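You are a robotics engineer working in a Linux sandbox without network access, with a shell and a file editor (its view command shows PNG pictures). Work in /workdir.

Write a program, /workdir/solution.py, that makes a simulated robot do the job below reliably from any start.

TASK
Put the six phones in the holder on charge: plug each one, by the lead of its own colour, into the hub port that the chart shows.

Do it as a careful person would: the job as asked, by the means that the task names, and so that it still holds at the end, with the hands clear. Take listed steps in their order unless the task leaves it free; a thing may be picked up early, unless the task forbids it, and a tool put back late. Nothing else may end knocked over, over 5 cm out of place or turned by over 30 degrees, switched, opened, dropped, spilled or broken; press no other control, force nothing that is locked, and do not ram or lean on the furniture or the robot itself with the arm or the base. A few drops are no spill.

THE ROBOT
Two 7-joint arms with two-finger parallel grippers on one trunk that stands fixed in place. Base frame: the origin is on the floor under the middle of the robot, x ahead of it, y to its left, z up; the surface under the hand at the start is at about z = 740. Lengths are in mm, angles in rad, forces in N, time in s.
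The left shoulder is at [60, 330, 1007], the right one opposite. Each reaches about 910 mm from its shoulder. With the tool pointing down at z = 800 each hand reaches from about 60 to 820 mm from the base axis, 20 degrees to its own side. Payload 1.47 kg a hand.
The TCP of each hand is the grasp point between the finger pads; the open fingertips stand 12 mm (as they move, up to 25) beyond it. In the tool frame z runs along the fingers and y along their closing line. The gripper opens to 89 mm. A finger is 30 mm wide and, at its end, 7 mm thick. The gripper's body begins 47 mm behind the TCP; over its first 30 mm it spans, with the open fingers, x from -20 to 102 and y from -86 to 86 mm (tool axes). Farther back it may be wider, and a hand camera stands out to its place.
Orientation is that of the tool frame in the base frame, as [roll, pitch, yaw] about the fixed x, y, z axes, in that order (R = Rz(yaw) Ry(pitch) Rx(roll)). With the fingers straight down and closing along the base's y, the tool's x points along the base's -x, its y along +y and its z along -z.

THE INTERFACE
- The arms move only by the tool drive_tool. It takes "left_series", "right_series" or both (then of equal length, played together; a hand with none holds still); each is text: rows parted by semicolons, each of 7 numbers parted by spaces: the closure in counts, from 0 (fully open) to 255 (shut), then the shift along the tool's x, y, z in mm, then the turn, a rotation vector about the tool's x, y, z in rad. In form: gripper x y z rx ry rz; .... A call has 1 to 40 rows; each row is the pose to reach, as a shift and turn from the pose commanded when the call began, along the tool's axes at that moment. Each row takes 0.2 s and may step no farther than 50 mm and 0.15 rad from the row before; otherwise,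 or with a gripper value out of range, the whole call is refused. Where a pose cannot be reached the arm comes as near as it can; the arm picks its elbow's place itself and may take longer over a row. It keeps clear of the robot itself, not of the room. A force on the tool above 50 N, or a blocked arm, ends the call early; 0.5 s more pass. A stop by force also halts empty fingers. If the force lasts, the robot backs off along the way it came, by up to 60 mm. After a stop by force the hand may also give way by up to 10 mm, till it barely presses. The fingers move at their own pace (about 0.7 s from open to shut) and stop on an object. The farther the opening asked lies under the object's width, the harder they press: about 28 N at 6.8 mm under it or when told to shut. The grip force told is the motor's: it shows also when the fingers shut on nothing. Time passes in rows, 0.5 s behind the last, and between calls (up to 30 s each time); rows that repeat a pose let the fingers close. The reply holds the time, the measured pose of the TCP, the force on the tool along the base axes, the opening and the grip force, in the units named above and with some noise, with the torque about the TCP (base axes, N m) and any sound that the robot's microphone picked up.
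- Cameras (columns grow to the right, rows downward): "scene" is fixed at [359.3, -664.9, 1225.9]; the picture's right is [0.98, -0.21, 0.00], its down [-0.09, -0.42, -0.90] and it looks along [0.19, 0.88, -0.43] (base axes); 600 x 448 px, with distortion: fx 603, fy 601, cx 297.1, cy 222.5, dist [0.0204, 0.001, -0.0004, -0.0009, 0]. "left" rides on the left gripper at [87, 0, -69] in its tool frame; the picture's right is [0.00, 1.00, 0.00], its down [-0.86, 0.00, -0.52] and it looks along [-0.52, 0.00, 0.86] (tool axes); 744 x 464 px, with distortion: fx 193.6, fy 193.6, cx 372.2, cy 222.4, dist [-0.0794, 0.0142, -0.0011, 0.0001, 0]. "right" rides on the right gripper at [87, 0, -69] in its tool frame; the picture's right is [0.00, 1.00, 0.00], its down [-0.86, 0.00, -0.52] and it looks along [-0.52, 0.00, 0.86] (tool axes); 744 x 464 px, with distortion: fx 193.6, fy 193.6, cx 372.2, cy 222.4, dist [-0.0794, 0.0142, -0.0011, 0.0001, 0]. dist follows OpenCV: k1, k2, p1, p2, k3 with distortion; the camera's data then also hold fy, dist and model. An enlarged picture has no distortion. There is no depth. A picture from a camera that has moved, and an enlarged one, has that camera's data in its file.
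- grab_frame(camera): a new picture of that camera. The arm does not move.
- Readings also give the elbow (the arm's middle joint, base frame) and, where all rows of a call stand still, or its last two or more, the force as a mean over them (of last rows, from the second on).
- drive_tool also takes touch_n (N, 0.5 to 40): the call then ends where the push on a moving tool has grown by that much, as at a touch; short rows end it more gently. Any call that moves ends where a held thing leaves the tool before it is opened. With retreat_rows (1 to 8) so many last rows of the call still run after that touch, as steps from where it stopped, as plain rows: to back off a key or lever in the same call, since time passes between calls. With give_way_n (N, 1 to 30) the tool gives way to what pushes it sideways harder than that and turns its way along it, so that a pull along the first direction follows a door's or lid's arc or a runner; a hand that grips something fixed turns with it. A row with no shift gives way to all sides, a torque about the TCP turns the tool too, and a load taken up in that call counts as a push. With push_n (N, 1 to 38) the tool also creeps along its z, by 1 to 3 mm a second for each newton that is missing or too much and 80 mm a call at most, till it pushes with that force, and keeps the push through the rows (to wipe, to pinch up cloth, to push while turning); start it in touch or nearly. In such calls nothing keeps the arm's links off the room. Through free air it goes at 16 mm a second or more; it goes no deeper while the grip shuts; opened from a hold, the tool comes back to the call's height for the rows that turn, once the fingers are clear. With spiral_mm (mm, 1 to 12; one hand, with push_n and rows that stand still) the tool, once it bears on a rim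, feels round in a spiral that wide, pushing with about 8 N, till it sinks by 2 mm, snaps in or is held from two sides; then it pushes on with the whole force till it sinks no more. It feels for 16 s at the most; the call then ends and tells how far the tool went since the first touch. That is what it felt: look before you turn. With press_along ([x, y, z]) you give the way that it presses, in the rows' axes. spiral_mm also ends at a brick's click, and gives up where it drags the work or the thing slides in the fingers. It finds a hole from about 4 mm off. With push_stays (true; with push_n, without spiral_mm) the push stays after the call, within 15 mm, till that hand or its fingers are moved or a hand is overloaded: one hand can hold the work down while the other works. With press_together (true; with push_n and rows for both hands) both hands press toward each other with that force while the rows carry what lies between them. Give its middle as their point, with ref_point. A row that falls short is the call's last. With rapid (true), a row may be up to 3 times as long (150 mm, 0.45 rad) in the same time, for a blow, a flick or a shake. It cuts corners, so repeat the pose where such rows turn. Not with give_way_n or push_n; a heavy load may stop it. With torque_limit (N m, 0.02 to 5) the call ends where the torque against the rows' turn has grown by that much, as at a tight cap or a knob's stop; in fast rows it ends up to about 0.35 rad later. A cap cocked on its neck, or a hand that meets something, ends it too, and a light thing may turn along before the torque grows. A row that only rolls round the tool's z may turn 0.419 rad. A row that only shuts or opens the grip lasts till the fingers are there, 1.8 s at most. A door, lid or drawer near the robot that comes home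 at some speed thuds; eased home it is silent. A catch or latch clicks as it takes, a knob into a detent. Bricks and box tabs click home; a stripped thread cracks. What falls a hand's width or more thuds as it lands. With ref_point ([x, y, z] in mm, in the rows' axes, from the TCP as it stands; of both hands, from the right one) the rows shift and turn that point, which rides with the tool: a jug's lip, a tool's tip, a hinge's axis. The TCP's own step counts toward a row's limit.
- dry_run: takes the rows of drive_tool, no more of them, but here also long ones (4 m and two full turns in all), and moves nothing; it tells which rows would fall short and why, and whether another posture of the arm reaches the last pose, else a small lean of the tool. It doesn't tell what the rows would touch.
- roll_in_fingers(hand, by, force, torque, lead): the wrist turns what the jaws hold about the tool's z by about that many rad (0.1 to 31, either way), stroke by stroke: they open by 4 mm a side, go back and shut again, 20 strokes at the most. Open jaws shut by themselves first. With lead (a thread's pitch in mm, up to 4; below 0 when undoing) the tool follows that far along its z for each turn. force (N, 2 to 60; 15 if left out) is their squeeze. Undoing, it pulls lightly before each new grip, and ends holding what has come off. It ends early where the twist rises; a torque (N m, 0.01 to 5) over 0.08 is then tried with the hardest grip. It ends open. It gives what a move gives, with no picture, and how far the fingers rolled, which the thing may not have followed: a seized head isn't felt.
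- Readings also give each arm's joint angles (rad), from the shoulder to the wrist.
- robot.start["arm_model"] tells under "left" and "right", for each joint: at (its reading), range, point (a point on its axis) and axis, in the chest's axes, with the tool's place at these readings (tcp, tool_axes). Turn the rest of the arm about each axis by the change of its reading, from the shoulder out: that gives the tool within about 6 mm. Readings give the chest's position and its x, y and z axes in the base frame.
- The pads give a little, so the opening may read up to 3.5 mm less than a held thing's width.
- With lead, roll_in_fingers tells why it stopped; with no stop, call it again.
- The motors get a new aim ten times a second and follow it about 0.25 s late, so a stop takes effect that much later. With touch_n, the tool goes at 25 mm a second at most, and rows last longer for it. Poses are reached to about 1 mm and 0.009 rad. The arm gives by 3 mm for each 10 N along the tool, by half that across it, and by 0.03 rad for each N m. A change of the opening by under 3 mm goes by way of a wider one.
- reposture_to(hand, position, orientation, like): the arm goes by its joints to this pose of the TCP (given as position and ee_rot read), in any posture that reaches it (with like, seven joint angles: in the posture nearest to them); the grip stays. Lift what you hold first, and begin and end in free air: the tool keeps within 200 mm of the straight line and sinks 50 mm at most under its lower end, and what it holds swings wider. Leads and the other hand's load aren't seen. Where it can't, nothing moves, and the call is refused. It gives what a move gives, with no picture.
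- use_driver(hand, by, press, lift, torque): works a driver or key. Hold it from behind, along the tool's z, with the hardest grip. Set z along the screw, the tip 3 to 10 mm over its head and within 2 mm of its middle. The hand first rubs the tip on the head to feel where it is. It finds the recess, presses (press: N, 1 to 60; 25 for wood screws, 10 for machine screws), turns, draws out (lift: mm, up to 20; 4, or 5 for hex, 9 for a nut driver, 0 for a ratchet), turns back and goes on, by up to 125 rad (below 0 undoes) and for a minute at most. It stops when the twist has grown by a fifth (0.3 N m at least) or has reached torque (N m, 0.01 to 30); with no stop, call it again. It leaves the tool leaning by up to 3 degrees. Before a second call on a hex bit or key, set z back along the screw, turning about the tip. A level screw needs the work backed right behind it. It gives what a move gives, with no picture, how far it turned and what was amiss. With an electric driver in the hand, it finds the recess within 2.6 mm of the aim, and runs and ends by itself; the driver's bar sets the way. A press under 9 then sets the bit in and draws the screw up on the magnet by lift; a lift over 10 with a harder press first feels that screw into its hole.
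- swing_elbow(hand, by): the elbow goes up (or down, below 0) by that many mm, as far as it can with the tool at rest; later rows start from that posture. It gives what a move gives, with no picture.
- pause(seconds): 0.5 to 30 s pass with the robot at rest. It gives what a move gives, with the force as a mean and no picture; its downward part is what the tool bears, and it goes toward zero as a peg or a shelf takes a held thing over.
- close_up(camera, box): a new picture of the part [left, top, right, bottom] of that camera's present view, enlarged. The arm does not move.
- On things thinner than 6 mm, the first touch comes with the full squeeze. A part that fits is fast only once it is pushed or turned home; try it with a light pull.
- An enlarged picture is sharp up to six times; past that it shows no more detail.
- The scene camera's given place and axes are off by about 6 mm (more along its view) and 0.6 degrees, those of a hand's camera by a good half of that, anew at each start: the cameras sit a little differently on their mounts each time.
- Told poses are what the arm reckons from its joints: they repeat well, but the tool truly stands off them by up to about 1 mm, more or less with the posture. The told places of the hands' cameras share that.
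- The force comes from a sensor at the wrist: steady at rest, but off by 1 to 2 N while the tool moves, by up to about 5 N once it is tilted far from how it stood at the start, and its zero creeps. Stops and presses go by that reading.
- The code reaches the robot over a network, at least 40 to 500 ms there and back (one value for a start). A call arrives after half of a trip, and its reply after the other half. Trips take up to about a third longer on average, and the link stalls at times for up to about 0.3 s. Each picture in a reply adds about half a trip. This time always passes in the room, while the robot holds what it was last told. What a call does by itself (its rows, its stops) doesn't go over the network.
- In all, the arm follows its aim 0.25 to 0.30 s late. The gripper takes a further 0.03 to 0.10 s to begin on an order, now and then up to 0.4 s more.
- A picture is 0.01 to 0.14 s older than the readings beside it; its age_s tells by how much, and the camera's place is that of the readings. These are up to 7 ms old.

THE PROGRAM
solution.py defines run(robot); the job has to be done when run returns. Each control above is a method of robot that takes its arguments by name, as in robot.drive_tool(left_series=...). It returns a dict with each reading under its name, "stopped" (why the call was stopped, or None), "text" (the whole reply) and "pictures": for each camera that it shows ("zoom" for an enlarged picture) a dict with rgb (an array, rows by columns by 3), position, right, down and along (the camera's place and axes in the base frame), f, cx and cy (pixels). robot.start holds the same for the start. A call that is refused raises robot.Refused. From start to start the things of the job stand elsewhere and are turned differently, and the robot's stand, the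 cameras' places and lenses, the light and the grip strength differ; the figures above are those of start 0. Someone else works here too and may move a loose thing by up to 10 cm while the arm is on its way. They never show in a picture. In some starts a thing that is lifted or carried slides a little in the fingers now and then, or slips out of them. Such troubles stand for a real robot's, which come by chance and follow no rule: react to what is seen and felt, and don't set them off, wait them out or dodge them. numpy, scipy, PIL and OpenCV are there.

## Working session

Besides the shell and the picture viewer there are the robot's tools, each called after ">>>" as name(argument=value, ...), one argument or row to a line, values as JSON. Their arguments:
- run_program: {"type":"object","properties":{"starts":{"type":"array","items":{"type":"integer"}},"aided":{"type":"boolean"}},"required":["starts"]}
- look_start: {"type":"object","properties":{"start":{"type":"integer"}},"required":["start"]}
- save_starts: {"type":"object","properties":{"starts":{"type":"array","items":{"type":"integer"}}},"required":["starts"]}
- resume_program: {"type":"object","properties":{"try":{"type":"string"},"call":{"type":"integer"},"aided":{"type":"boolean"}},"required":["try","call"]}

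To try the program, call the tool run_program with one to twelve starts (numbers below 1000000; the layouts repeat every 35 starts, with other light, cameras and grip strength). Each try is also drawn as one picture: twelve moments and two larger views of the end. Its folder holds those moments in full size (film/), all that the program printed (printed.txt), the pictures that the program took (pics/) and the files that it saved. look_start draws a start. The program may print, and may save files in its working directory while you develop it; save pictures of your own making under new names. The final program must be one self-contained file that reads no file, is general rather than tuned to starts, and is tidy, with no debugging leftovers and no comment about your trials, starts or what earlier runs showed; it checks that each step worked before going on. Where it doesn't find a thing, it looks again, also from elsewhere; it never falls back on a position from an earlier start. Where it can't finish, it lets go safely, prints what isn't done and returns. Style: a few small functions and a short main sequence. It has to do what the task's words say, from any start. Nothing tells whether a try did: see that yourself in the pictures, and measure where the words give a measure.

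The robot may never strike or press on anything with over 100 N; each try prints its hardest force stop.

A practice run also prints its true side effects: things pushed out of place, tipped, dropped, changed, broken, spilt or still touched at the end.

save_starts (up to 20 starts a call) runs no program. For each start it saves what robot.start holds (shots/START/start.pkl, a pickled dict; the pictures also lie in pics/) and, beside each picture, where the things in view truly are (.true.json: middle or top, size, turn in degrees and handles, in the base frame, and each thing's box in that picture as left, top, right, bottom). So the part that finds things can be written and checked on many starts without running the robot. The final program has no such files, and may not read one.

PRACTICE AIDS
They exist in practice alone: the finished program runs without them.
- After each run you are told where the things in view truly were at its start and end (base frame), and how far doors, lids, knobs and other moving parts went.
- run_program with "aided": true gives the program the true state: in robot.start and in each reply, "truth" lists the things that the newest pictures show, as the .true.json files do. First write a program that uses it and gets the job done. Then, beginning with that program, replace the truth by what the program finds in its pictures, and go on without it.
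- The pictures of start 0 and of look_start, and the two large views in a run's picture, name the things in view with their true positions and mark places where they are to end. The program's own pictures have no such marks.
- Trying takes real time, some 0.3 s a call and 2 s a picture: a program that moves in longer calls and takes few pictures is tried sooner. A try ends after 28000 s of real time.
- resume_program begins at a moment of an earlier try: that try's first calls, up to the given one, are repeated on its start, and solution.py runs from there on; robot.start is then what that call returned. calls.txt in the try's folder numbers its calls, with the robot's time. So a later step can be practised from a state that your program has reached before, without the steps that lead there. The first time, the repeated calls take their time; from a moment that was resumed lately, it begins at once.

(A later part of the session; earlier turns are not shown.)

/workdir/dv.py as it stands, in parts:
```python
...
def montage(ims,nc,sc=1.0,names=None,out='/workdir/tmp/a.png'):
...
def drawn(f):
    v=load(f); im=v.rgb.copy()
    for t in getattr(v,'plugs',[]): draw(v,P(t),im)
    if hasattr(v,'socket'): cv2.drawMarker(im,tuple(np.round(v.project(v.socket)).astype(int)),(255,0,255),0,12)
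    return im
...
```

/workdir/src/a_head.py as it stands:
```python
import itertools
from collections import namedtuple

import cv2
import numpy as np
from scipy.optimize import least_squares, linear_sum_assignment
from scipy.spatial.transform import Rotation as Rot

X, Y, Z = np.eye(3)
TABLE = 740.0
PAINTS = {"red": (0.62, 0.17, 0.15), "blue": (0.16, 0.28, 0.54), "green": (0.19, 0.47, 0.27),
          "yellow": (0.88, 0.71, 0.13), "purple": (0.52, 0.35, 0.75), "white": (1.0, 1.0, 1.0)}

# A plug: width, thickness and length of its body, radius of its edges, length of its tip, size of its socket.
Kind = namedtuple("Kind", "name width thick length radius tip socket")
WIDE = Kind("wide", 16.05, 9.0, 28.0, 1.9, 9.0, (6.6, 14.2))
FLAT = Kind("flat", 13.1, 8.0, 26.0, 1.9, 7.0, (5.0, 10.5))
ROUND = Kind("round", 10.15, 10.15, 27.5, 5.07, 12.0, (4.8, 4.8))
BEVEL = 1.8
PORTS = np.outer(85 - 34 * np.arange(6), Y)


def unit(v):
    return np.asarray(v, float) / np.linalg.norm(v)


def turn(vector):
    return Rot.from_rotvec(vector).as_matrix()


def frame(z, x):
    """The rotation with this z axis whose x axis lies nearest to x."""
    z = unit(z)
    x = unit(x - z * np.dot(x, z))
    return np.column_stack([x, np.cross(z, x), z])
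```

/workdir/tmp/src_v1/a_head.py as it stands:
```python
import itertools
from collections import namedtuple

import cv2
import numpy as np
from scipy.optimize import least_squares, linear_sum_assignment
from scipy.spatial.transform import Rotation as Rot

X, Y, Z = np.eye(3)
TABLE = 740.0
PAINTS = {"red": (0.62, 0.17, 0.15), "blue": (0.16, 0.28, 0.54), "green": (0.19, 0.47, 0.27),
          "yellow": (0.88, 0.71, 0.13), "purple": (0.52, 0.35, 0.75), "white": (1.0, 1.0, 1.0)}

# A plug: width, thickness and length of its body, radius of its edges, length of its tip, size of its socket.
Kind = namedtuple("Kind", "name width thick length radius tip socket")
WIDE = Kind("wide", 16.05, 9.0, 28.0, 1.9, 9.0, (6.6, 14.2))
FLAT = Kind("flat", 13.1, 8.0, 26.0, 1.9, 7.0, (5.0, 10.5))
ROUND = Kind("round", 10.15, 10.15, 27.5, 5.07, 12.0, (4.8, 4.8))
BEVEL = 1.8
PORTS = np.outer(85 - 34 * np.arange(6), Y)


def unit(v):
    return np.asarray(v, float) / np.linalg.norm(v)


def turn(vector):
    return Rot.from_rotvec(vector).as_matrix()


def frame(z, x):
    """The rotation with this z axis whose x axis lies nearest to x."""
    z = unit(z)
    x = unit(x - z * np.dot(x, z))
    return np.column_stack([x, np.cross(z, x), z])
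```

>>> run_program(
  starts=[0,8,12,3,5,7],
  aided=true,
)

```text
start 0: the program ran to its end; ended at 988 s after 802 calls; force stops 2, the hardest at 63 N; side effects: none; picture: runs/015_start0/film.png
truly, at the start (base frame, mm): red charging lead middle [612.0, 402.0, 743.0]; red wide plug middle [728.0, 427.0, 744.0], turned -86.0 degrees; red small plug middle [730.0, 391.0, 744.0], turned -86.0 degrees; blue charging lead middle [477.0, 390.0, 742.0]; blue wide plug middle [598.0, 386.0, 744.0], turned -101.0 degrees; blue small plug middle [594.0, 350.0, 745.0], turned -101.0 degrees; green charging lead middle [501.0, 265.0, 742.0]; green wide plug middle [615.0, 301.0, 744.0], turned -81.0 degrees; green small plug middle [621.0, 266.0, 744.0], turned -81.0 degrees; yellow charging lead middle [564.0, -6.0, 742.0]; yellow wide plug middle [643.0, 87.0, 744.0], turned -68.0 degrees; yellow small plug middle [656.0, 54.0, 744.0], turned -68.0 degrees; white charging lead middle [507.0, -99.0, 742.0]; white wide plug middle [627.0, -98.0, 744.0], turned -98.0 degrees; white small plug middle [625.0, -134.0, 745.0], turned -98.0 degrees; purple charging lead middle [579.0, -159.0, 742.0]
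truly, at the end (base frame, mm): red charging lead middle [634.0, 310.0, 816.0]; red wide plug middle [553.0, 374.0, 748.0], turned 126.0 degrees; red small plug middle [705.0, 315.0, 888.0], turned 88.0 degrees; blue charging lead middle [547.0, 288.0, 765.0]; blue wide plug middle [544.0, 215.0, 788.0], turned 91.0 degrees; blue small plug middle [581.0, 355.0, 746.0], turned -71.0 degrees; green charging lead middle [664.0, 111.0, 830.0]; green wide plug middle [596.0, 130.0, 747.0], turned -180.0 degrees; green small plug middle [705.0, 167.0, 888.0], turned 90.0 degrees; yellow charging lead middle [679.0, 111.0, 827.0]; yellow wide plug middle [622.0, 27.0, 751.0], turned 96.0 degrees; yellow small plug middle [705.0, 93.0, 888.0], turned 90.0 degrees; white charging lead middle [513.0, -90.0, 742.0]; white wide plug middle [632.0, -104.0, 745.0], turned -98.0 degrees; white small plug middle [630.0, -119.0, 745.0], turned -97.0 degrees; purple charging lead middle [637.0, 23.0, 858.0]
Not done: the yellow lead's plug for the hub
Not done: the white lead's plug for the hub
Not done: the white lead's plug for the phone
Not done: the purple lead's plug for the hub
Not done: the green lead's plug for the hub
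Not done: the blue lead's plug for the phone

start 8: the program ran to its end; ended at 624 s after 512 calls; force stops 1, the hardest at 50 N; side effects: none; picture: runs/015_start8/film.png
truly, at the start (base frame, mm): red charging lead middle [595.0, 265.0, 746.0]; red wide plug middle [686.0, 341.0, 744.0], turned -55.0 degrees; red small plug middle [707.0, 311.0, 744.0], turned -55.0 degrees; blue charging lead middle [499.0, 292.0, 742.0]; blue wide plug middle [616.0, 267.0, 744.0], turned -111.0 degrees; blue small plug middle [607.0, 233.0, 745.0], turned -111.0 degrees; green charging lead middle [556.0, 183.0, 742.0]; green wide plug middle [624.0, 126.0, 744.0], turned -87.0 degrees; green small plug middle [625.0, 90.0, 744.0], turned -87.0 degrees; yellow charging lead middle [541.0, -55.0, 756.0]; yellow wide plug middle [646.0, -21.0, 744.0], turned -83.0 degrees; yellow small plug middle [650.0, -57.0, 744.0], turned -83.0 degrees; white charging lead middle [520.0, -119.0, 742.0]; white wide plug middle [638.0, -141.0, 744.0], turned -109.0 degrees; white small plug middle [629.0, -177.0, 745.0], turned -109.0 degrees; purple charging lead middle [524.0, -286.0, 742.0]
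truly, at the end (base frame, mm): red charging lead middle [686.0, 213.0, 823.0]; red wide plug middle [632.0, 206.0, 759.0], turned -141.0 degrees; red small plug middle [705.0, 216.0, 888.0], turned 87.0 degrees; blue charging lead middle [623.0, 168.0, 812.0]; blue wide plug middle [545.0, 117.0, 789.0], turned 90.0 degrees; blue small plug middle [705.0, 141.0, 869.0], turned -19.0 degrees; green charging lead middle [657.0, 35.0, 811.0]; green wide plug middle [652.0, 154.0, 748.0], turned 43.0 degrees; green small plug middle [705.0, 67.0, 888.0], turned 90.0 degrees; yellow charging lead middle [672.0, 74.0, 847.0]; yellow wide plug middle [640.0, 48.0, 755.0], turned -145.0 degrees; yellow small plug middle [705.0, -6.0, 888.0], turned 92.0 degrees; white charging lead middle [593.0, -50.0, 846.0]; white wide plug middle [543.0, -55.0, 788.0], turned 90.0 degrees; white small plug middle [702.0, -81.0, 869.0], turned 73.0 degrees; purple charging lead middle [773.0, -203.0, 844.0]
Not done: the yellow lead's plug for the hub
Not done: the purple lead's plug for the hub
Not done: the green lead's plug for the hub
Not done: the red lead's plug for the hub

start 12: the program ran to its end; ended at 738 s after 608 calls; force stops 0; side effects: none; picture: runs/015_start12/film.png
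truly, at the start (base frame, mm): red charging lead middle [429.0, 383.0, 742.0]; red wide plug middle [546.0, 411.0, 744.0], turned -85.0 degrees; red small plug middle [548.0, 375.0, 744.0], turned -85.0 degrees; blue charging lead middle [387.0, 282.0, 742.0]; blue wide plug middle [503.0, 314.0, 744.0], turned -83.0 degrees; blue small plug middle [510.0, 279.0, 745.0], turned -83.0 degrees; green charging lead middle [460.0, 259.0, 745.0]; green wide plug middle [580.0, 255.0, 744.0], turned -105.0 degrees; green small plug middle [570.0, 220.0, 744.0], turned -105.0 degrees; yellow charging lead middle [520.0, 55.0, 773.0]; yellow wide plug middle [604.0, -6.0, 744.0], turned -121.0 degrees; yellow small plug middle [585.0, -37.0, 744.0], turned -121.0 degrees; white charging lead middle [460.0, -115.0, 742.0]; white wide plug middle [578.0, -136.0, 744.0], turned -109.0 degrees; white small plug middle [570.0, -171.0, 745.0], turned -109.0 degrees; purple charging lead middle [337.0, -252.0, 741.0]
truly, at the end (base frame, mm): red charging lead middle [634.0, 256.0, 851.0]; red wide plug middle [587.0, 211.0, 754.0], turned 151.0 degrees; red small plug middle [655.0, 265.0, 888.0], turned 88.0 degrees; blue charging lead middle [424.0, 256.0, 745.0]; blue wide plug middle [515.0, 243.0, 747.0], turned -41.0 degrees; blue small plug middle [547.0, 268.0, 745.0], turned -88.0 degrees; green charging lead middle [619.0, 131.0, 814.0]; green wide plug middle [613.0, 267.0, 748.0], turned -5.0 degrees; green small plug middle [655.0, 117.0, 888.0], turned 90.0 degrees; yellow charging lead middle [641.0, 105.0, 843.0]; yellow wide plug middle [609.0, 1.0, 750.0], turned -161.0 degrees; yellow small plug middle [655.0, 43.0, 888.0], turned 90.0 degrees; white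 charging lead middle [547.0, 3.0, 851.0]; white wide plug middle [494.0, -5.0, 788.0], turned 89.0 degrees; white small plug middle [653.0, -31.0, 869.0], turned 61.0 degrees; purple charging lead middle [337.0, -252.0, 741.0]
Not done: the yellow lead's plug for the hub
Not done: the purple lead's plug for the phone
Not done: the purple lead's plug for the hub
Not done: the green lead's plug for the hub
Not done: the blue lead's plug for the hub
Not done: the blue lead's plug for the phone
Not done: the red lead's plug for the hub

start 3: the program ran to its end; ended at 1022 s after 668 calls; force stops 3, the hardest at 75 N; side effects: ch white lead is still touched; picture: runs/015_start3/film.png
truly, at the start (base frame, mm): red charging lead middle [395.0, 296.0, 741.0]; red wide plug middle [503.0, 350.0, 744.0], turned -72.0 degrees; red small plug middle [513.0, 315.0, 744.0], turned -72.0 degrees; blue charging lead middle [515.0, 269.0, 742.0]; blue wide plug middle [637.0, 283.0, 744.0], turned -103.0 degrees; blue small plug middle [632.0, 247.0, 745.0], turned -103.0 degrees; green charging lead middle [438.0, 157.0, 742.0]; green wide plug middle [546.0, 210.0, 744.0], turned -73.0 degrees; green small plug middle [557.0, 175.0, 744.0], turned -73.0 degrees; yellow charging lead middle [560.0, -117.0, 742.0]; yellow wide plug middle [629.0, -26.0, 744.0], turned -92.0 degrees; yellow small plug middle [628.0, -62.0, 744.0], turned -92.0 degrees; white charging lead middle [481.0, -218.0, 742.0]; white wide plug middle [597.0, -189.0, 744.0], turned -85.0 degrees; white small plug middle [604.0, -225.0, 745.0], turned -85.0 degrees; purple charging lead middle [609.0, -246.0, 742.0]
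truly, at the end (base frame, mm): red charging lead middle [479.0, 146.0, 777.0]; red wide plug middle [544.0, 83.0, 789.0], turned 90.0 degrees; red small plug middle [588.0, 183.0, 744.0], turned 51.0 degrees; blue charging lead middle [634.0, 155.0, 829.0]; blue wide plug middle [543.0, 115.0, 788.0], turned 89.0 degrees; blue small plug middle [705.0, 141.0, 869.0], turned 9.0 degrees; green charging lead middle [687.0, 49.0, 850.0]; green wide plug middle [633.0, 13.0, 750.0], turned 49.0 degrees; green small plug middle [706.0, 67.0, 888.0], turned 87.0 degrees; yellow charging lead middle [616.0, -78.0, 746.0]; yellow wide plug middle [560.0, -103.0, 748.0], turned -17.0 degrees; yellow small plug middle [570.0, -134.0, 744.0], turned 73.0 degrees; white charging lead middle [374.0, 276.0, 962.0]; white wide plug middle [387.0, 262.0, 871.0], turned 4.0 degrees; white small plug middle [300.0, 306.0, 897.0], turned 86.0 degrees; purple charging lead middle [484.0, -48.0, 762.0]
Not done: the yellow lead's plug for the hub
Not done: the purple lead's plug for the phone
Not done: the purple lead's plug for the hub
Not done: the green lead's plug for the hub

start 5: the program ran to its end; ended at 958 s after 701 calls; force stops 0; side effects: ch white tipped; picture: runs/015_start5/film.png
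truly, at the start (base frame, mm): red charging lead middle [602.0, 336.0, 742.0]; red wide plug middle [722.0, 329.0, 744.0], turned -102.0 degrees; red small plug middle [714.0, 294.0, 744.0], turned -102.0 degrees; blue charging lead middle [513.0, 290.0, 742.0]; blue wide plug middle [633.0, 289.0, 744.0], turned -99.0 degrees; blue small plug middle [631.0, 253.0, 745.0], turned -99.0 degrees; green charging lead middle [444.0, 207.0, 742.0]; green wide plug middle [564.0, 217.0, 744.0], turned -94.0 degrees; green small plug middle [561.0, 181.0, 744.0], turned -94.0 degrees; yellow charging lead middle [517.0, -113.0, 742.0]; yellow wide plug middle [638.0, -108.0, 744.0], turned -102.0 degrees; yellow small plug middle [630.0, -143.0, 744.0], turned -102.0 degrees; white charging lead middle [470.0, -251.0, 742.0]; white wide plug middle [575.0, -193.0, 744.0], turned -70.0 degrees; white small plug middle [591.0, -225.0, 745.0], turned -70.0 degrees; purple charging lead middle [600.0, -211.0, 744.0]
truly, at the end (base frame, mm): red charging lead middle [675.0, 198.0, 830.0]; red wide plug middle [662.0, 306.0, 748.0], turned 153.0 degrees; red small plug middle [705.0, 215.0, 888.0], turned 90.0 degrees; blue charging lead middle [632.0, 141.0, 826.0]; blue wide plug middle [545.0, 115.0, 788.0], turned 90.0 degrees; blue small plug middle [705.0, 141.0, 869.0], turned -8.0 degrees; green charging lead middle [648.0, 20.0, 849.0]; green wide plug middle [546.0, 11.0, 790.0], turned -91.0 degrees; green small plug middle [705.0, 67.0, 888.0], turned 88.0 degrees; yellow charging lead middle [667.0, 12.0, 810.0]; yellow wide plug middle [564.0, -95.0, 751.0], turned 42.0 degrees; yellow small plug middle [705.0, -7.0, 888.0], turned 90.0 degrees; white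 charging lead middle [606.0, -112.0, 790.0]; white wide plug middle [543.0, -54.0, 789.0], turned 90.0 degrees; white small plug middle [703.0, -79.0, 765.0], turned -153.0 degrees; purple charging lead middle [653.0, -157.0, 811.0]
Not done: the yellow lead's plug for the hub
Not done: the purple lead's plug for the hub
Not done: the red lead's plug for the hub

start 7: the program ran to its end; ended at 847 s after 619 calls; force stops 0; side effects: none; picture: runs/015_start7/film.png
truly, at the start (base frame, mm): red charging lead middle [534.0, 409.0, 741.0]; red wide plug middle [644.0, 363.0, 744.0], turned -122.0 degrees; red small plug middle [625.0, 332.0, 744.0], turned -122.0 degrees; blue charging lead middle [493.0, 296.0, 742.0]; blue wide plug middle [612.0, 276.0, 744.0], turned -108.0 degrees; blue small plug middle [604.0, 241.0, 745.0], turned -108.0 degrees; green charging lead middle [516.0, 172.0, 742.0]; green wide plug middle [614.0, 152.0, 744.0], turned -78.0 degrees; green small plug middle [621.0, 117.0, 744.0], turned -78.0 degrees; yellow charging lead middle [578.0, -79.0, 743.0]; yellow wide plug middle [637.0, 23.0, 744.0], turned -72.0 degrees; yellow small plug middle [648.0, -11.0, 744.0], turned -72.0 degrees; white charging lead middle [416.0, -196.0, 742.0]; white wide plug middle [533.0, -169.0, 744.0], turned -86.0 degrees; white small plug middle [540.0, -204.0, 745.0], turned -86.0 degrees; purple charging lead middle [522.0, -290.0, 742.0]
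truly, at the end (base frame, mm): red charging lead middle [506.0, 130.0, 789.0]; red wide plug middle [542.0, 80.0, 790.0], turned 90.0 degrees; red small plug middle [621.0, 163.0, 757.0], turned 125.0 degrees; blue charging lead middle [599.0, 119.0, 815.0]; blue wide plug middle [450.0, 48.0, 750.0], turned -43.0 degrees; blue small plug middle [705.0, 141.0, 869.0], turned -22.0 degrees; green charging lead middle [609.0, 79.0, 827.0]; green wide plug middle [622.0, 210.0, 749.0], turned -52.0 degrees; green small plug middle [705.0, 67.0, 888.0], turned 89.0 degrees; yellow charging lead middle [617.0, 55.0, 813.0]; yellow wide plug middle [543.0, 48.0, 788.0], turned -89.0 degrees; yellow small plug middle [647.0, 0.0, 747.0], turned 112.0 degrees; white charging lead middle [646.0, -22.0, 848.0]; white wide plug middle [544.0, -55.0, 788.0], turned 89.0 degrees; white small plug middle [705.0, -81.0, 869.0], turned 20.0 degrees; purple charging lead middle [752.0, -235.0, 863.0]
Not done: the purple lead's plug for the hub
Not done: the green lead's plug for the hub
```

```bash
cd /workdir; python3 sm.py 015
```

```text
## 0: snaps 6 refusals 69 END cpu 86 real 2027
    yellow-hub@61 srch1  t= w= seat=[] NOGRIP
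    yellow-hub@67 srch1  t= w= seat=[] NOGRIP
    yellow-hub@71 srch1  t= w= seat=[] NOGRIP
    white-hub@75 srch1  t= w= seat=[]  postponed
    purple-hub@103 srch1 yaw=-67 dip=1 roll=89 s=0.78 t=1.0,-2.4 w=9.2 seat=[] LAY
    purple-hub@125 srch1  t= w= seat=[] NOTRAVEL
    purple-hub@129 srch1  t= w= seat=[] NOTRAVEL
    green-hub@158 srch1 yaw=110 dip=3 roll=87 s=0.74 t=0.9,-3.5 w=8.8 seat=[] REFUSED NOROUTE LAY
    green-hub@180 srch1 yaw=-152 dip=-1 roll=-86 s=0.19 t= w= seat=[] 
    green-hub@190 srch1  t= w= seat=[] NOGRIP
    blue-hub@194 srch1  t= w= seat=[]  postponed
    red-phone@196 srch1  t= w= seat=[] NOTRAVEL
    red-phone@206 srch1  t= w= seat=[] NOTRAVEL
    red-phone@213 srch1  t= w= seat=[] NOTRAVEL
    green-hub@222 srch1 yaw=33 dip=0 roll=-17 s=0.77 t=0.1,1.9 w=17.2 seat=[] LAY
    green-hub@241 srch1  t= w= seat=[] NOGRIP
    green-hub@245 srch1  t= w= seat=[] NOGRIP
    blue-phone@274 srch1  t= w= seat=[] NOTRAVEL
    blue-phone@280 srch1  t= w= seat=[] NOTRAVEL
    blue-phone@284 srch1 yaw=48 dip=0 roll=-0 s=0.84 t=1.5,2.3 w=2.4 seat=[] LAY
    red-phone@302 srch1 yaw=23 dip=1 roll=1 s=0.86 t=0.7,1.6 w=2.4 seat=[] LAY
    red-hub@345 srch1 yaw=66 dip=4 roll=-7 s=0.50 t=1.4 w=16.0 seat=['13.8 snap'] REFUSEDx4 NOROUTE
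    yellow-hub@377 srch1  t= w= seat=[] REFUSEDx12 NOTRAVEL
    yellow-hub@391 srch1  t= w= seat=[] REFUSEDx12 NOTRAVEL
    yellow-hub@406 srch1  t= w= seat=[] NOGRIP
    white-hub@411 srch2 yaw=-2 dip=-1 roll=-0 s=0.85 t= w= seat=[] 
    white-hub@421 srch2 yaw=-7 dip=0 roll=-0 s=0.84 t=13.8 w=0.0 seat=[] 
    white-hub@436 srch2 yaw=-7 dip=0 roll=-0 s=0.85 t=0.8 w=1.5 seat=[] 
    purple-hub@451 srch1 yaw=-134 dip=1 roll=-9 s=0.80 t=12.7 w=0.0 seat=[] 
    purple-hub@464 srch1 yaw=-154 dip=-4 roll=-3 s=0.69 t=2.4,5.1 w=16.3 seat=[] LAY
    purple-hub@485 srch1 yaw=-102 dip=2 roll=-2 s=0.26 t= w= seat=[] 
    yellow-hub@493 srch1  t= w= seat=[] REFUSEDx12 NOTRAVEL
    yellow-hub@507 srch1  t= w= seat=[] REFUSEDx12 NOTRAVEL
    yellow-hub@522 srch1  t= w= seat=[] NOGRIP
    white-hub@527 srch5  t= w= seat=[] REFUSEDx12 NOTRAVEL
    white-hub@549 srch5  t= w= seat=[] NOGRIP
    white-hub@562 srch5  t= w= seat=[] NOGRIP
    purple-hub@574 srch5 yaw=-45 dip=-3 roll=85 s=0.29 t= w= seat=[] 
    purple-hub@590 srch5 yaw=-101 dip=-2 roll=6 s=0.45 | yaw=-101 dip=2 roll=-2 s=0.43 t=-4.1,-0.6 w=17.2 seat=[] LAY
    purple-hub@620 srch1 yaw=-77 dip=0 roll=-3 s=0.83 t=0.3,1.3 w=2.7 seat=[] LAY
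    green-hub@640 srch3  t= w= seat=[] NOGRIP
    green-hub@648 srch3  t= w= seat=[] NOGRIP
    green-hub@656 srch3  t= w= seat=[] NOGRIP
    blue-phone@664 srch1 yaw=-111 dip=-1 roll=0 s=0.60 t=11.4 w=2.0 seat=[] 
    blue-phone@679 srch1 yaw=-106 dip=-1 roll=1 s=0.71 t=6.1,4.4 w=2.7 seat=[] LAY HEARD
    blue-phone@702 srch2 yaw=-69 dip=-2 roll=0 s=0.83 t=1.5,3.4 w=2.7 seat=[] REFUSEDx2 LAY
## 3: snaps 8 refusals 0 END cpu 95 real 2152
    yellow-hub@63 srch1  t= w= seat=[] NOGRIP
    yellow-hub@68 srch1  t= w= seat=[] NOGRIP
    yellow-hub@72 srch1  t= w= seat=[] NOGRIP
    white-hub@76 srch1  t= w= seat=[]  postponed
    purple-phone@78 srch1 yaw=-10 dip=0 roll=1 s=0.86 t=1.8 w=0.0 seat=[] 
    purple-phone@92 srch1  t= w= seat=[] NOTRAVEL
    purple-phone@97 srch1 yaw=-5 dip=1 roll=-0 s=0.81 t=0.9,1.7 w=2.1 seat=[] LAY
    green-hub@144 srch1 yaw=140 dip=1 roll=89 s=0.73 t=11.5,6.9 w=8.7 seat=[] LAY HEARD
    green-hub@168 srch3  t= w= seat=[] NOTRAVEL
    green-hub@179 srch3 yaw=-67 dip=-1 roll=0 s=0.24 t= w= seat=[] 
    red-hub@280 srch1 yaw=142 dip=16 roll=1 s=0.61 t=-1.6 w=16.0 seat=['10.9 snap'] NOROUTE
    green-hub@309 srch5  t= w= seat=[] NOTRAVEL
    green-hub@328 srch5  t= w= seat=[] NOTRAVEL
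    green-hub@343 srch5 yaw=101 dip=-0 roll=86 s=0.07 t= w= seat=[] HEARD
    yellow-hub@368 srch1 yaw=-163 dip=-6 roll=-0 s=0.68 t=0.9,10.8 w=16.0 seat=[] LAY
    yellow-hub@388 srch1 yaw=71 dip=-1 roll=-1 s=0.39 t= w= seat=[] 
    yellow-hub@396 srch5  t= w= seat=[] NOGRIP
    white-phone@435 srch1 yaw=-93 dip=-1 roll=1 s=0.80 t=5.3 w=0.0 seat=[] 
    purple-phone@475 srch1 yaw=-60 dip=1 roll=89 s=0.69 t= w= seat=[] 
    purple-phone@485 srch1 yaw=-111 dip=0 roll=81 s=0.23 t= w= seat=[] 
    purple-phone@494 srch5 yaw=-57 dip=2 roll=1 s=0.16 t= w= seat=[] 
    yellow-hub@510 srch1 yaw=155 dip=6 roll=1 s=0.35 t= w= seat=[] 
    yellow-hub@518 srch1 yaw=63 dip=3 roll=-1 s=0.32 t= w= seat=[] 
    yellow-hub@527 srch5 yaw=164 dip=-1 roll=-89 s=0.14 t= w= seat=[] 
    purple-phone@545 srch5 yaw=-11 dip=1 roll=-0 s=0.01 t= w= seat=[] 
    purple-phone@562 srch5 yaw=-47 dip=-1 roll=89 s=0.30 t= w= seat=[] 
    purple-phone@578 srch5  t= w= seat=[] NOGRIP
    green-hub@591 srch3 yaw=130 dip=-0 roll=-10 s=0.43 t=6.5,2.2 w=4.0 seat=[] NOTRAVEL LAY HEARDx2
    green-hub@621 srch3 yaw=133 dip=-4 roll=2 s=0.55 t=8.9,7.4 w=2.9 seat=[] LAY
    green-hub@656 srch3  t= w= seat=[] NOGRIP
## 5: snaps 7 refusals 2 END cpu 73 real 2077
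    yellow-hub@68 srch1  t= w= seat=[] NOGRIP
    yellow-hub@73 srch1  t= w= seat=[] NOGRIP
    yellow-hub@77 srch1  t= w= seat=[] NOGRIP
    white-hub@81 srch1  t= w= seat=[]  postponed
    purple-hub@109 srch1 yaw=-44 dip=0 roll=-5 s=0.46 t=1.2,9.7 w=9.2 seat=[] LAY
    purple-hub@129 srch1  t= w= seat=[] NOTRAVEL
    purple-hub@133 srch1 yaw=-91 dip=1 roll=-9 s=0.44 t=13.8 w=0.0 seat=[] 
    green-phone@149 srch1 yaw=-3 dip=1 roll=-1 s=0.83 t=3.5 w=13.3 seat=['3.3 snap'] 
    green-hub@179 srch1 yaw=122 dip=2 roll=88 s=0.65 t=2.9,-2.3 w=8.8 seat=[] REFUSED LAY
    green-hub@203 srch1  t= w= seat=[] NOTRAVEL
    green-hub@210 srch1 yaw=59 dip=1 roll=-1 s=0.85 t=2.0,1.1 w=2.7 seat=[] LAY
    blue-hub@228 srch1  t= w= seat=[]  postponed
    red-phone@231 srch1  t= w= seat=[] NOTRAVEL
    red-phone@235 srch1  t= w= seat=[] NOTRAVEL
    red-phone@239 srch1 yaw=-11 dip=0 roll=-0 s=0.81 t=4.8 w=2.0 seat=[] 
    green-hub@254 srch1 yaw=88 dip=1 roll=6 s=0.86 t=3.4 w=16.3 seat=['8.9 '] REFUSED AGAIN
    blue-hub@293 srch1 yaw=-11 dip=1 roll=-0 s=0.87 t=6.2,5.3 w=16.0 seat=[] LAY
    blue-phone@345 srch1 yaw=25 dip=-1 roll=1 s=0.84 t=3.2 w=10.0 seat=['8.6 snap'] 
    red-phone@376 srch1  t= w= seat=[] NOTRAVEL
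    red-phone@383 srch1  t= w= seat=[] NOTRAVEL
    red-phone@387 srch1 yaw=-9 dip=1 roll=-0 s=0.79 t=3.5,0.9 w=2.7 seat=[] LAY
    yellow-hub@416 srch1  t= w= seat=[] NOGRIP
    yellow-hub@420 srch1  t= w= seat=[] NOGRIP
    yellow-hub@424 srch1  t= w= seat=[] NOGRIP
    white-phone@456 srch1 yaw=-32 dip=-2 roll=-1 s=0.82 t=1.2 w=10.0 seat=['-2.7 ', '2.7 ', '60.4 '] AGAIN
    purple-hub@511 srch1 yaw=-118 dip=4 roll=86 s=0.45 t=-0.7,-1.1 w=8.8 seat=[] NOROUTE LAY
    purple-hub@536 srch1 yaw=15 dip=-1 roll=7 s=0.35 t= w= seat=[] 
    purple-hub@545 srch1  t= w= seat=[] NOGRIP
    yellow-hub@550 srch5  t= w= seat=[] NOTRAVEL
    yellow-hub@562 srch5 yaw=-140 dip=-1 roll=87 s=0.40 t= w= seat=[] 
    yellow-hub@580 srch5  t= w= seat=[] 
    purple-hub@591 srch5 yaw=-139 dip=2 roll=88 s=0.07 t= w= seat=[] 
    purple-hub@608 srch5  t= w= seat=[] NOGRIP
    purple-hub@620 srch1  t= w= seat=[] NOGRIP
    red-phone@625 srch1 yaw=-10 dip=2 roll=-0 s=0.84 t=2.9 w=12.8 seat=['2.7 snap'] 
    red-hub@653 srch2 yaw=-5 dip=-0 roll=0 s=0.00 t= w= seat=[] 
    red-hub@668 srch1 yaw=108 dip=2 roll=88 s=0.80 t=3.0,-2.4 w=9.2 seat=[] LAY
    red-hub@692 srch1  t= w= seat=[] NOTRAVEL
## 7: snaps 9 refusals 3 END cpu 72 real 2018
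    yellow-hub@63 srch1  t= w= seat=[] NOGRIP
    yellow-hub@68 srch1  t= w= seat=[] NOGRIP
    yellow-hub@72 srch1  t= w= seat=[] NOGRIP
    purple-hub@156 srch1  t= w= seat=[] NOTRAVEL
    purple-hub@161 srch1  t= w= seat=[] NOTRAVEL
    purple-hub@165 srch1  t= w= seat=[] NOTRAVEL
    green-hub@196 srch1 yaw=129 dip=2 roll=2 s=0.68 t=-0.4,4.3 w=16.5 seat=[] LAY
    green-hub@216 srch1 yaw=83 dip=-0 roll=-1 s=0.40 t= w= seat=[] 
    green-hub@226 srch5 yaw=-167 dip=2 roll=5 s=0.12 t= w= seat=[] 
    red-phone@305 srch1 yaw=-32 dip=1 roll=-0 s=0.83 t=0.1 w=13.2 seat=['6.9 snap'] REFUSED HEARD
    red-hub@334 srch1 yaw=10 dip=1 roll=-1 s=0.43 t=-0.2 w=16.0 seat=['10.6 '] AGAIN HEARD
    green-hub@371 srch5 yaw=9 dip=-0 roll=0 s=0.00 t= w= seat=[] 
    green-hub@394 srch3 yaw=9 dip=0 roll=84 s=0.31 t= w= seat=[] 
    green-hub@410 srch3  t= w= seat=[] NOGRIP
    yellow-hub@424 srch5 yaw=-100 dip=-0 roll=4 s=0.46 t=11.1,1.4 w=2.8 seat=[] LAY HEARD
    yellow-hub@453 srch1 yaw=91 dip=2 roll=88 s=0.79 t=1.7,-1.1 w=9.2 seat=[] LAY
    yellow-hub@472 srch1 yaw=78 dip=1 roll=89 s=0.75 t=2.0,22.5 w=2.8 seat=[] LAY
    purple-hub@495 srch1  t= w= seat=[] NOTRAVEL
    purple-hub@499 srch1  t= w= seat=[] NOTRAVEL
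    purple-hub@503 srch1  t= w= seat=[] NOTRAVEL
    yellow-hub@507 srch1 yaw=-99 dip=2 roll=88 s=0.78 t=1.9,-2.7 w=9.2 seat=[] REFUSED LAY
    yellow-hub@529 srch1 yaw=-14 dip=1 roll=0 s=0.87 t=2.1 w=16.0 seat=['7.0 snap'] NOROUTE
    purple-hub@560 srch1  t= w= seat=[] NOTRAVEL
    purple-hub@566 srch1  t= w= seat=[] NOTRAVEL
    purple-hub@570 srch1  t= w= seat=[] NOTRAVEL
    green-hub@575 srch1 yaw=25 dip=-2 roll=-0 s=0.48 t=11.2 w=0.0 seat=[] 
    green-hub@589 srch1  t= w= seat=[] NOTRAVEL
    green-hub@594 srch1 yaw=36 dip=0 roll=1 s=0.41 t=1.8,2.1 w=2.5 seat=[] NOROUTEx2 LAY
## 8: snaps 7 refusals 1 END cpu 59 real 1412
    yellow-hub@65 srch1  t= w= seat=[] NOTRAVEL
    yellow-hub@70 srch1  t= w= seat=[] NOTRAVEL
    yellow-hub@74 srch1  t= w= seat=[] NOTRAVEL
    purple-hub@159 srch1 yaw=175 dip=-2 roll=88 s=0.32 t= w= seat=[] 
    purple-hub@168 srch1  t= w= seat=[] NOGRIP
    purple-hub@172 srch1  t= w= seat=[] NOGRIP
    green-hub@202 srch1  t= w= seat=[] NOGRIP
    green-hub@207 srch1  t= w= seat=[] NOGRIP
    green-hub@211 srch1  t= w= seat=[] NOGRIP
    blue-hub@215 srch2  t= w= seat=[]  postponed
    red-hub@248 srch1 yaw=83 dip=4 roll=86 s=0.73 t=-0.2,0.3 w=9.1 seat=[] REFUSED LAY
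    red-hub@274 srch1 yaw=-53 dip=4 roll=-2 s=0.37 t= w= seat=[] 
    red-hub@285 srch5  t= w= seat=[] 
    green-hub@299 srch1  t= w= seat=[] NOGRIP
    green-hub@303 srch1  t= w= seat=[] NOGRIP
    green-hub@307 srch1  t= w= seat=[] NOGRIP
    blue-hub@311 srch1 yaw=-21 dip=0 roll=0 s=0.85 t=0.2 w=16.1 seat=['8.2 '] AGAIN
    red-hub@371 srch1 yaw=-53 dip=1 roll=-1 s=0.42 t=-4.2 w=0.0 seat=[] 
    yellow-hub@394 srch1  t= w= seat=[] NOTRAVEL
    yellow-hub@398 srch1  t= w= seat=[] NOTRAVEL
    yellow-hub@402 srch1  t= w= seat=[] NOGRIP
    purple-hub@406 srch1  t= w= seat=[] NOGRIP
    purple-hub@410 srch1  t= w= seat=[] NOGRIP
    purple-hub@414 srch1  t= w= seat=[] NOGRIP
    yellow-hub@418 srch1  t= w= seat=[] NOTRAVEL
    yellow-hub@422 srch1  t= w= seat=[] NOTRAVEL
    yellow-hub@426 srch1  t= w= seat=[] NOGRIP
    purple-hub@430 srch1  t= w= seat=[] NOGRIP
    purple-hub@434 srch1  t= w= seat=[] NOGRIP
    purple-hub@438 srch1  t= w= seat=[] NOGRIP
    green-hub@443 srch1  t= w= seat=[] NOGRIP
    green-hub@447 srch1  t= w= seat=[] NOGRIP
    green-hub@451 srch1  t= w= seat=[] NOGRIP
    red-hub@455 srch1 yaw=-53 dip=3 roll=-1 s=0.43 t=-3.6,3.1 w=18.5 seat=[] LAY
    red-hub@477 srch2 yaw=174 dip=3 roll=7 s=0.37 t= w= seat=[] 
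    red-hub@495 srch4  t= w= seat=[] NOGRIP
## 12: snaps 5 refusals 18 END cpu 85 real 1338
    survey:REFUSEDx4
    yellow-hub@62 srch1  t= w= seat=[] NOGRIP
    yellow-hub@68 srch1  t= w= seat=[] NOGRIP
    yellow-hub@72 srch1  t= w= seat=[] NOGRIP
    purple-phone@130 srch1  t= w= seat=[] NOGRIP
    purple-phone@139 srch1  t= w= seat=[] NOGRIP
    purple-phone@143 srch1  t= w= seat=[] NOGRIP
    green-hub@175 srch1  t= w= seat=[] NOGRIP
    green-hub@180 srch1  t= w= seat=[] NOGRIP
    green-hub@184 srch1  t= w= seat=[] NOGRIP
    blue-hub@188 srch1 yaw=7 dip=1 roll=0 s=0.85 t=-0.4,12.3 w=16.0 seat=[] REFUSEDx12 NOTRAVEL LAY
    blue-hub@220 srch3 yaw=-169 dip=4 roll=-0 s=0.30 t= w= seat=[] 
    blue-hub@234 srch5 yaw=-163 dip=-0 roll=-0 s=0.18 t= w= seat=[] 
    red-hub@280 srch1 yaw=115 dip=1 roll=88 s=0.71 t=0.7,-2.7 w=9.1 seat=[] REFUSED LAY
    red-hub@304 srch1 yaw=-88 dip=-5 roll=4 s=0.36 t= w= seat=[] 
    red-hub@314 srch5 yaw=3 dip=-1 roll=89 s=0.28 t= w= seat=[] 
    green-hub@337 srch1  t= w= seat=[] NOGRIP
    green-hub@343 srch1  t= w= seat=[] NOGRIP
    green-hub@347 srch1  t= w= seat=[] NOGRIP
    blue-hub@351 srch1 yaw=-132 dip=3 roll=0 s=0.39 t= w= seat=[] 
    blue-hub@359 srch5 yaw=-178 dip=0 roll=-0 s=0.11 t= w= seat=[] 
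    blue-hub@379 srch5  t= w= seat=[] NOGRIP
    red-hub@395 srch5  t= w= seat=[] 
    yellow-hub@411 srch1  t= w= seat=[] NOTRAVEL
    yellow-hub@415 srch1  t= w= seat=[] NOTRAVEL
    yellow-hub@419 srch1  t= w= seat=[] NOTRAVEL
    purple-phone@423 srch1  t= w= seat=[] NOGRIP
    purple-phone@427 srch1  t= w= seat=[] NOGRIP
    purple-phone@431 srch1  t= w= seat=[] NOGRIP
    yellow-hub@435 srch1  t= w= seat=[] NOTRAVEL
    yellow-hub@439 srch1  t= w= seat=[] NOTRAVEL
    yellow-hub@443 srch1  t= w= seat=[] NOTRAVEL
    purple-phone@447 srch1  t= w= seat=[] NOGRIP
    purple-phone@451 srch1  t= w= seat=[] NOGRIP
    purple-phone@455 srch1  t= w= seat=[] NOGRIP
    green-hub@460 srch1  t= w= seat=[] NOGRIP
    green-hub@464 srch1  t= w= seat=[] NOGRIP
    green-hub@468 srch1  t= w= seat=[] NOGRIP
    blue-hub@472 srch5 yaw=4 dip=-2 roll=82 s=0.19 t= w= seat=[] 
    blue-hub@493 srch5 yaw=-177 dip=-0 roll=0 s=0.20 t= w= seat=[] 
    blue-hub@515 srch5 yaw=-175 dip=0 roll=-1 s=0.23 t= w= seat=[] 
    red-hub@537 srch1 yaw=-86 dip=-5 roll=9 s=0.40 t= w= seat=[] 
    red-hub@546 srch5  t= w= seat=[] NOGRIP
    red-hub@562 srch5 yaw=2 dip=-3 roll=87 s=0.28 t= w= seat=[] 
```

```bash
cd /workdir && python3 -c "
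from dv import *
import glob
a=[]
for s in (0,3,5,7,8,12): a+=sorted(glob.glob(f'runs/015_start{s}/*search_yellow*'))[1:2]
for s in (0,8,7): a+=sorted(glob.glob(f'runs/015_start{s}/*search_purple*'))[1:2]
montage([drawn(f) for f in a],3,0.68,[f[5:] for f in a])"
```

```text
(no output)
```

View /workdir/tmp/a.png

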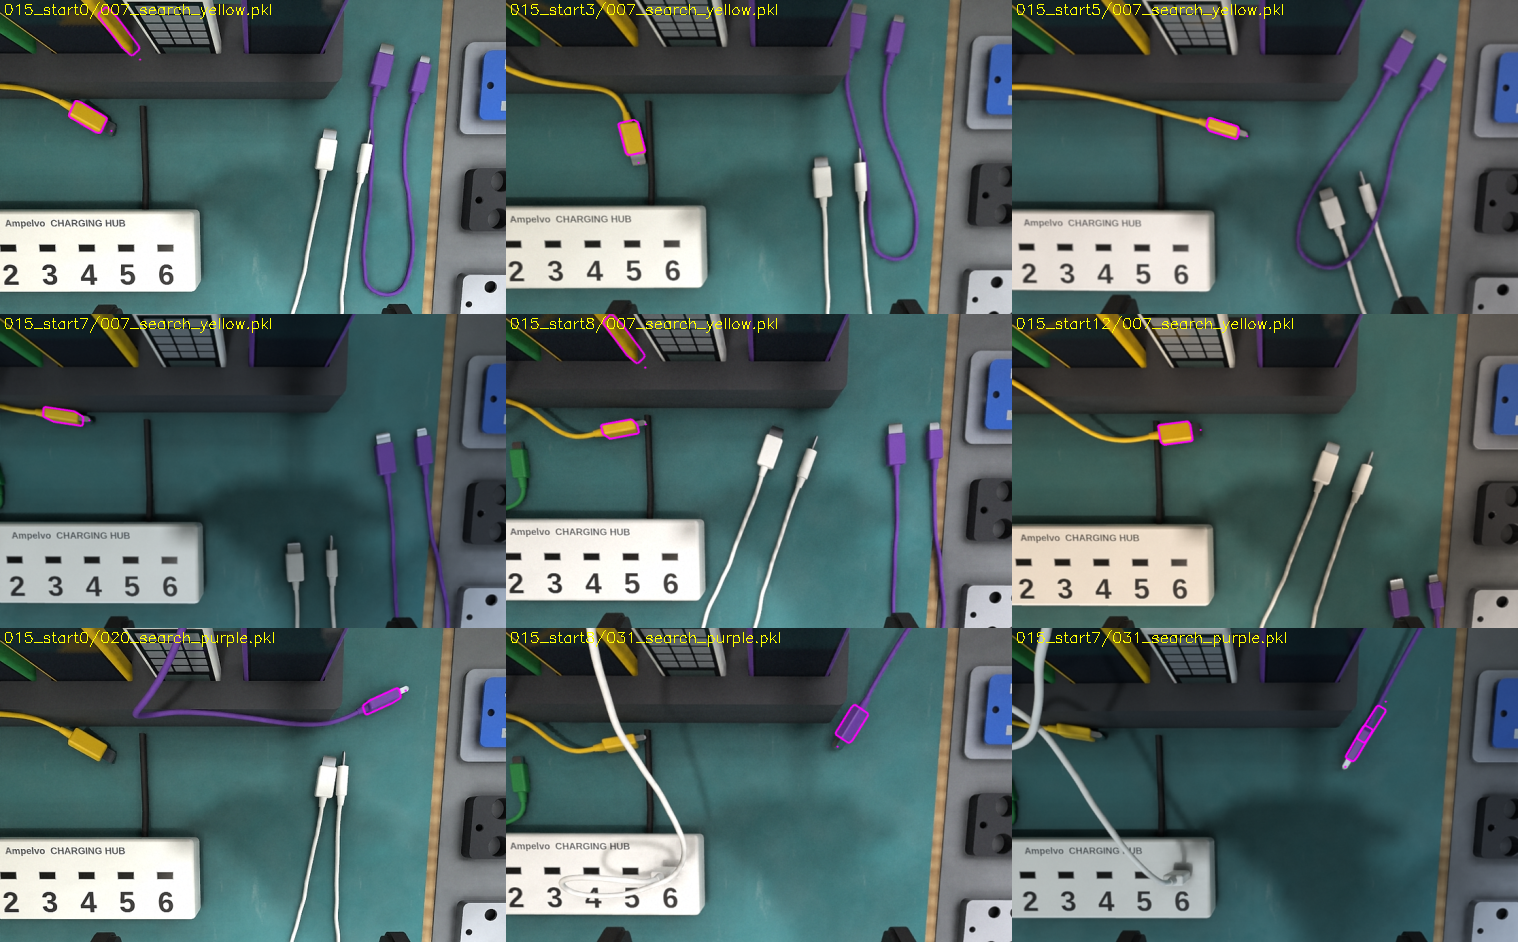

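```bash
cd /workdir && cut_() { sed -E 's/ rt=[0-9]+//; s/ q=\[[^]]*\]//; s/\{.push_n.*\}//' | cut -c1-$1; }; awk '/===== the white lead.s plug for the phone/,/===== the purple/' runs/015_start5/log.txt | grep -v "repo\|search\|grip" | grep -E "^[a-zA-Z]|press" | cut_ 190; for s in 0 8 3; do grep -E "above 50|blocked|a force|force on the tool of|force on the tool rose" runs/015_start$s/log.txt | cut_ 200; done; grep -h "stopped" runs/015_*/log.txt | sed -E 's/.*stopped( in row [0-9]+)?//; s/[0-9.]+/N/g' | cut -c1-90 | sort | uniq -c | sort -rn | head -12;  grep -h HEARD runs/015_*/log.txt | sort | uniq -c; python3 -c "
from dv import *
import glob
fs=sorted(glob.glob('runs/015_start5/*_white.pkl')); fs=[f for f in fs if 'search' not in f and 'close' not in f][3:]
montage([drawn(f)[:,140:604] for f in fs],5,0.6,[f[16:] for f in fs])"
```

```text
close white round [ 613.9 -234.6  746.1] yaw=-32 dip=-2 roll=-1 s=0.82 moved [0.4 0.2 1.3] TRUE [603.0, -229.0, 745.0] yaw -121.0 tilt 90 z [739.0, 751.0] err [0.3 0.9 0.7]
touch 1.2
width 10.0
held 0.11 moved [-6.4  0.4  0.5] [ 0.   -0.03  0.01] TRUE [602.0, -80.0, 923.0] yaw 84.0 tilt 2 z [899.0, 948.0] err [-0.6 -0.2  7.2]
socket [-1.   0.8  0. ] 0.98
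  move r t=658.5 p=[682.6 -78.9 888.5] err=  F=[-0.6 -1.1  3.5] w=10.0   the right tool went since the first touch: [0.4, 0.3, -2.8]
  press 18  [[0.4, 0.3, -2.8]] 
SEAT the white lead's plug for the phone -2.7  [[0.4, 0.3, -2.8]] 
TRUE [706.0, -78.0, 882.0] yaw 96.0 tilt 11 z [857.0, 907.0]
held 0.1 moved [-3.1  0.   0.4] [-0.    0.01  0.01] TRUE [602.0, -80.0, 919.0] yaw 93.0 tilt 10 z [894.0, 944.0] err [-1.9 -0.3  7.7]
socket [3.  0.2 0. ] 0.56
  move r t=676.9 p=[680.5 -82.6 880. ] err=  F=[-0.4  1.6 -2. ] w=10.0  stopped in row 3 (right hand): it sank and bears again, or is held from two sides; the commanded pose is now the measu
  press 18  [[-2.0, -3.6, -8.8]]  it sank and bears again, or is held from two sides; the com
SEAT the white lead's plug for the phone 2.7  [[-2.0, -3.6, -8.8]]  it sank and bears again, or is held from two sides; the com
TRUE [703.0, -81.0, 874.0] yaw 102.0 tilt 7 z [849.0, 899.0]
held 0.08 moved [-4.5 -0.1 -0.2] [0.   0.01 0.01] TRUE [601.0, -81.0, 917.0] yaw 99.0 tilt 9 z [892.0, 942.0] err [ 0.1 -0.5 11.2]
socket [ 1.2 -4.   0. ] 0.16
  move r t=690.9 p=[677.5 -80.3 820.5] err=  F=[ 0.5  0.9 -1.2] w=10.0  stopped in row 3 (right hand): it sank and bears again, or is held from two sides; the commanded pose is now the measu
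  press 18  [[-5.8, -0.9, -62.7]]  it sank and bears again, or is held from two sides; the com
SEAT the white lead's plug for the phone 60.4  [[-5.8, -0.9, -62.7]]  it sank and bears again, or is held from two sides; the com
  move r t=697.4 p=[683.1 -79.8 818.5] err=  F=[-0.1 -2.5 23.9] w=10.0  
  press 24  [] 
AGAIN False 10.0
pull [-0.4  0.1 -0.6] [ 0.7  0.5 -1.7] True
TRUE [700.0, -79.0, 809.0] yaw 140.0 tilt 4 z [784.0, 833.0]
     66  (left hand): the force on the tool changed by as much as was asked; the commanded pose no
     51  (right hand): the force on the tool changed by as much as was asked; the commanded pose n
     22  (right hand): it sank and bears again, or is held from two sides; the commanded pose is n
     22  (left hand): it sank and bears again, or is held from two sides; the commanded pose is no
      6  (left hand): the force on the tool passed its limit at N N (the readings are from after t
      1  (right hand): the held thing left the tool; the commanded pose is now the measured one
      5 HEARD pop
      3 HEARD pop, thud
```

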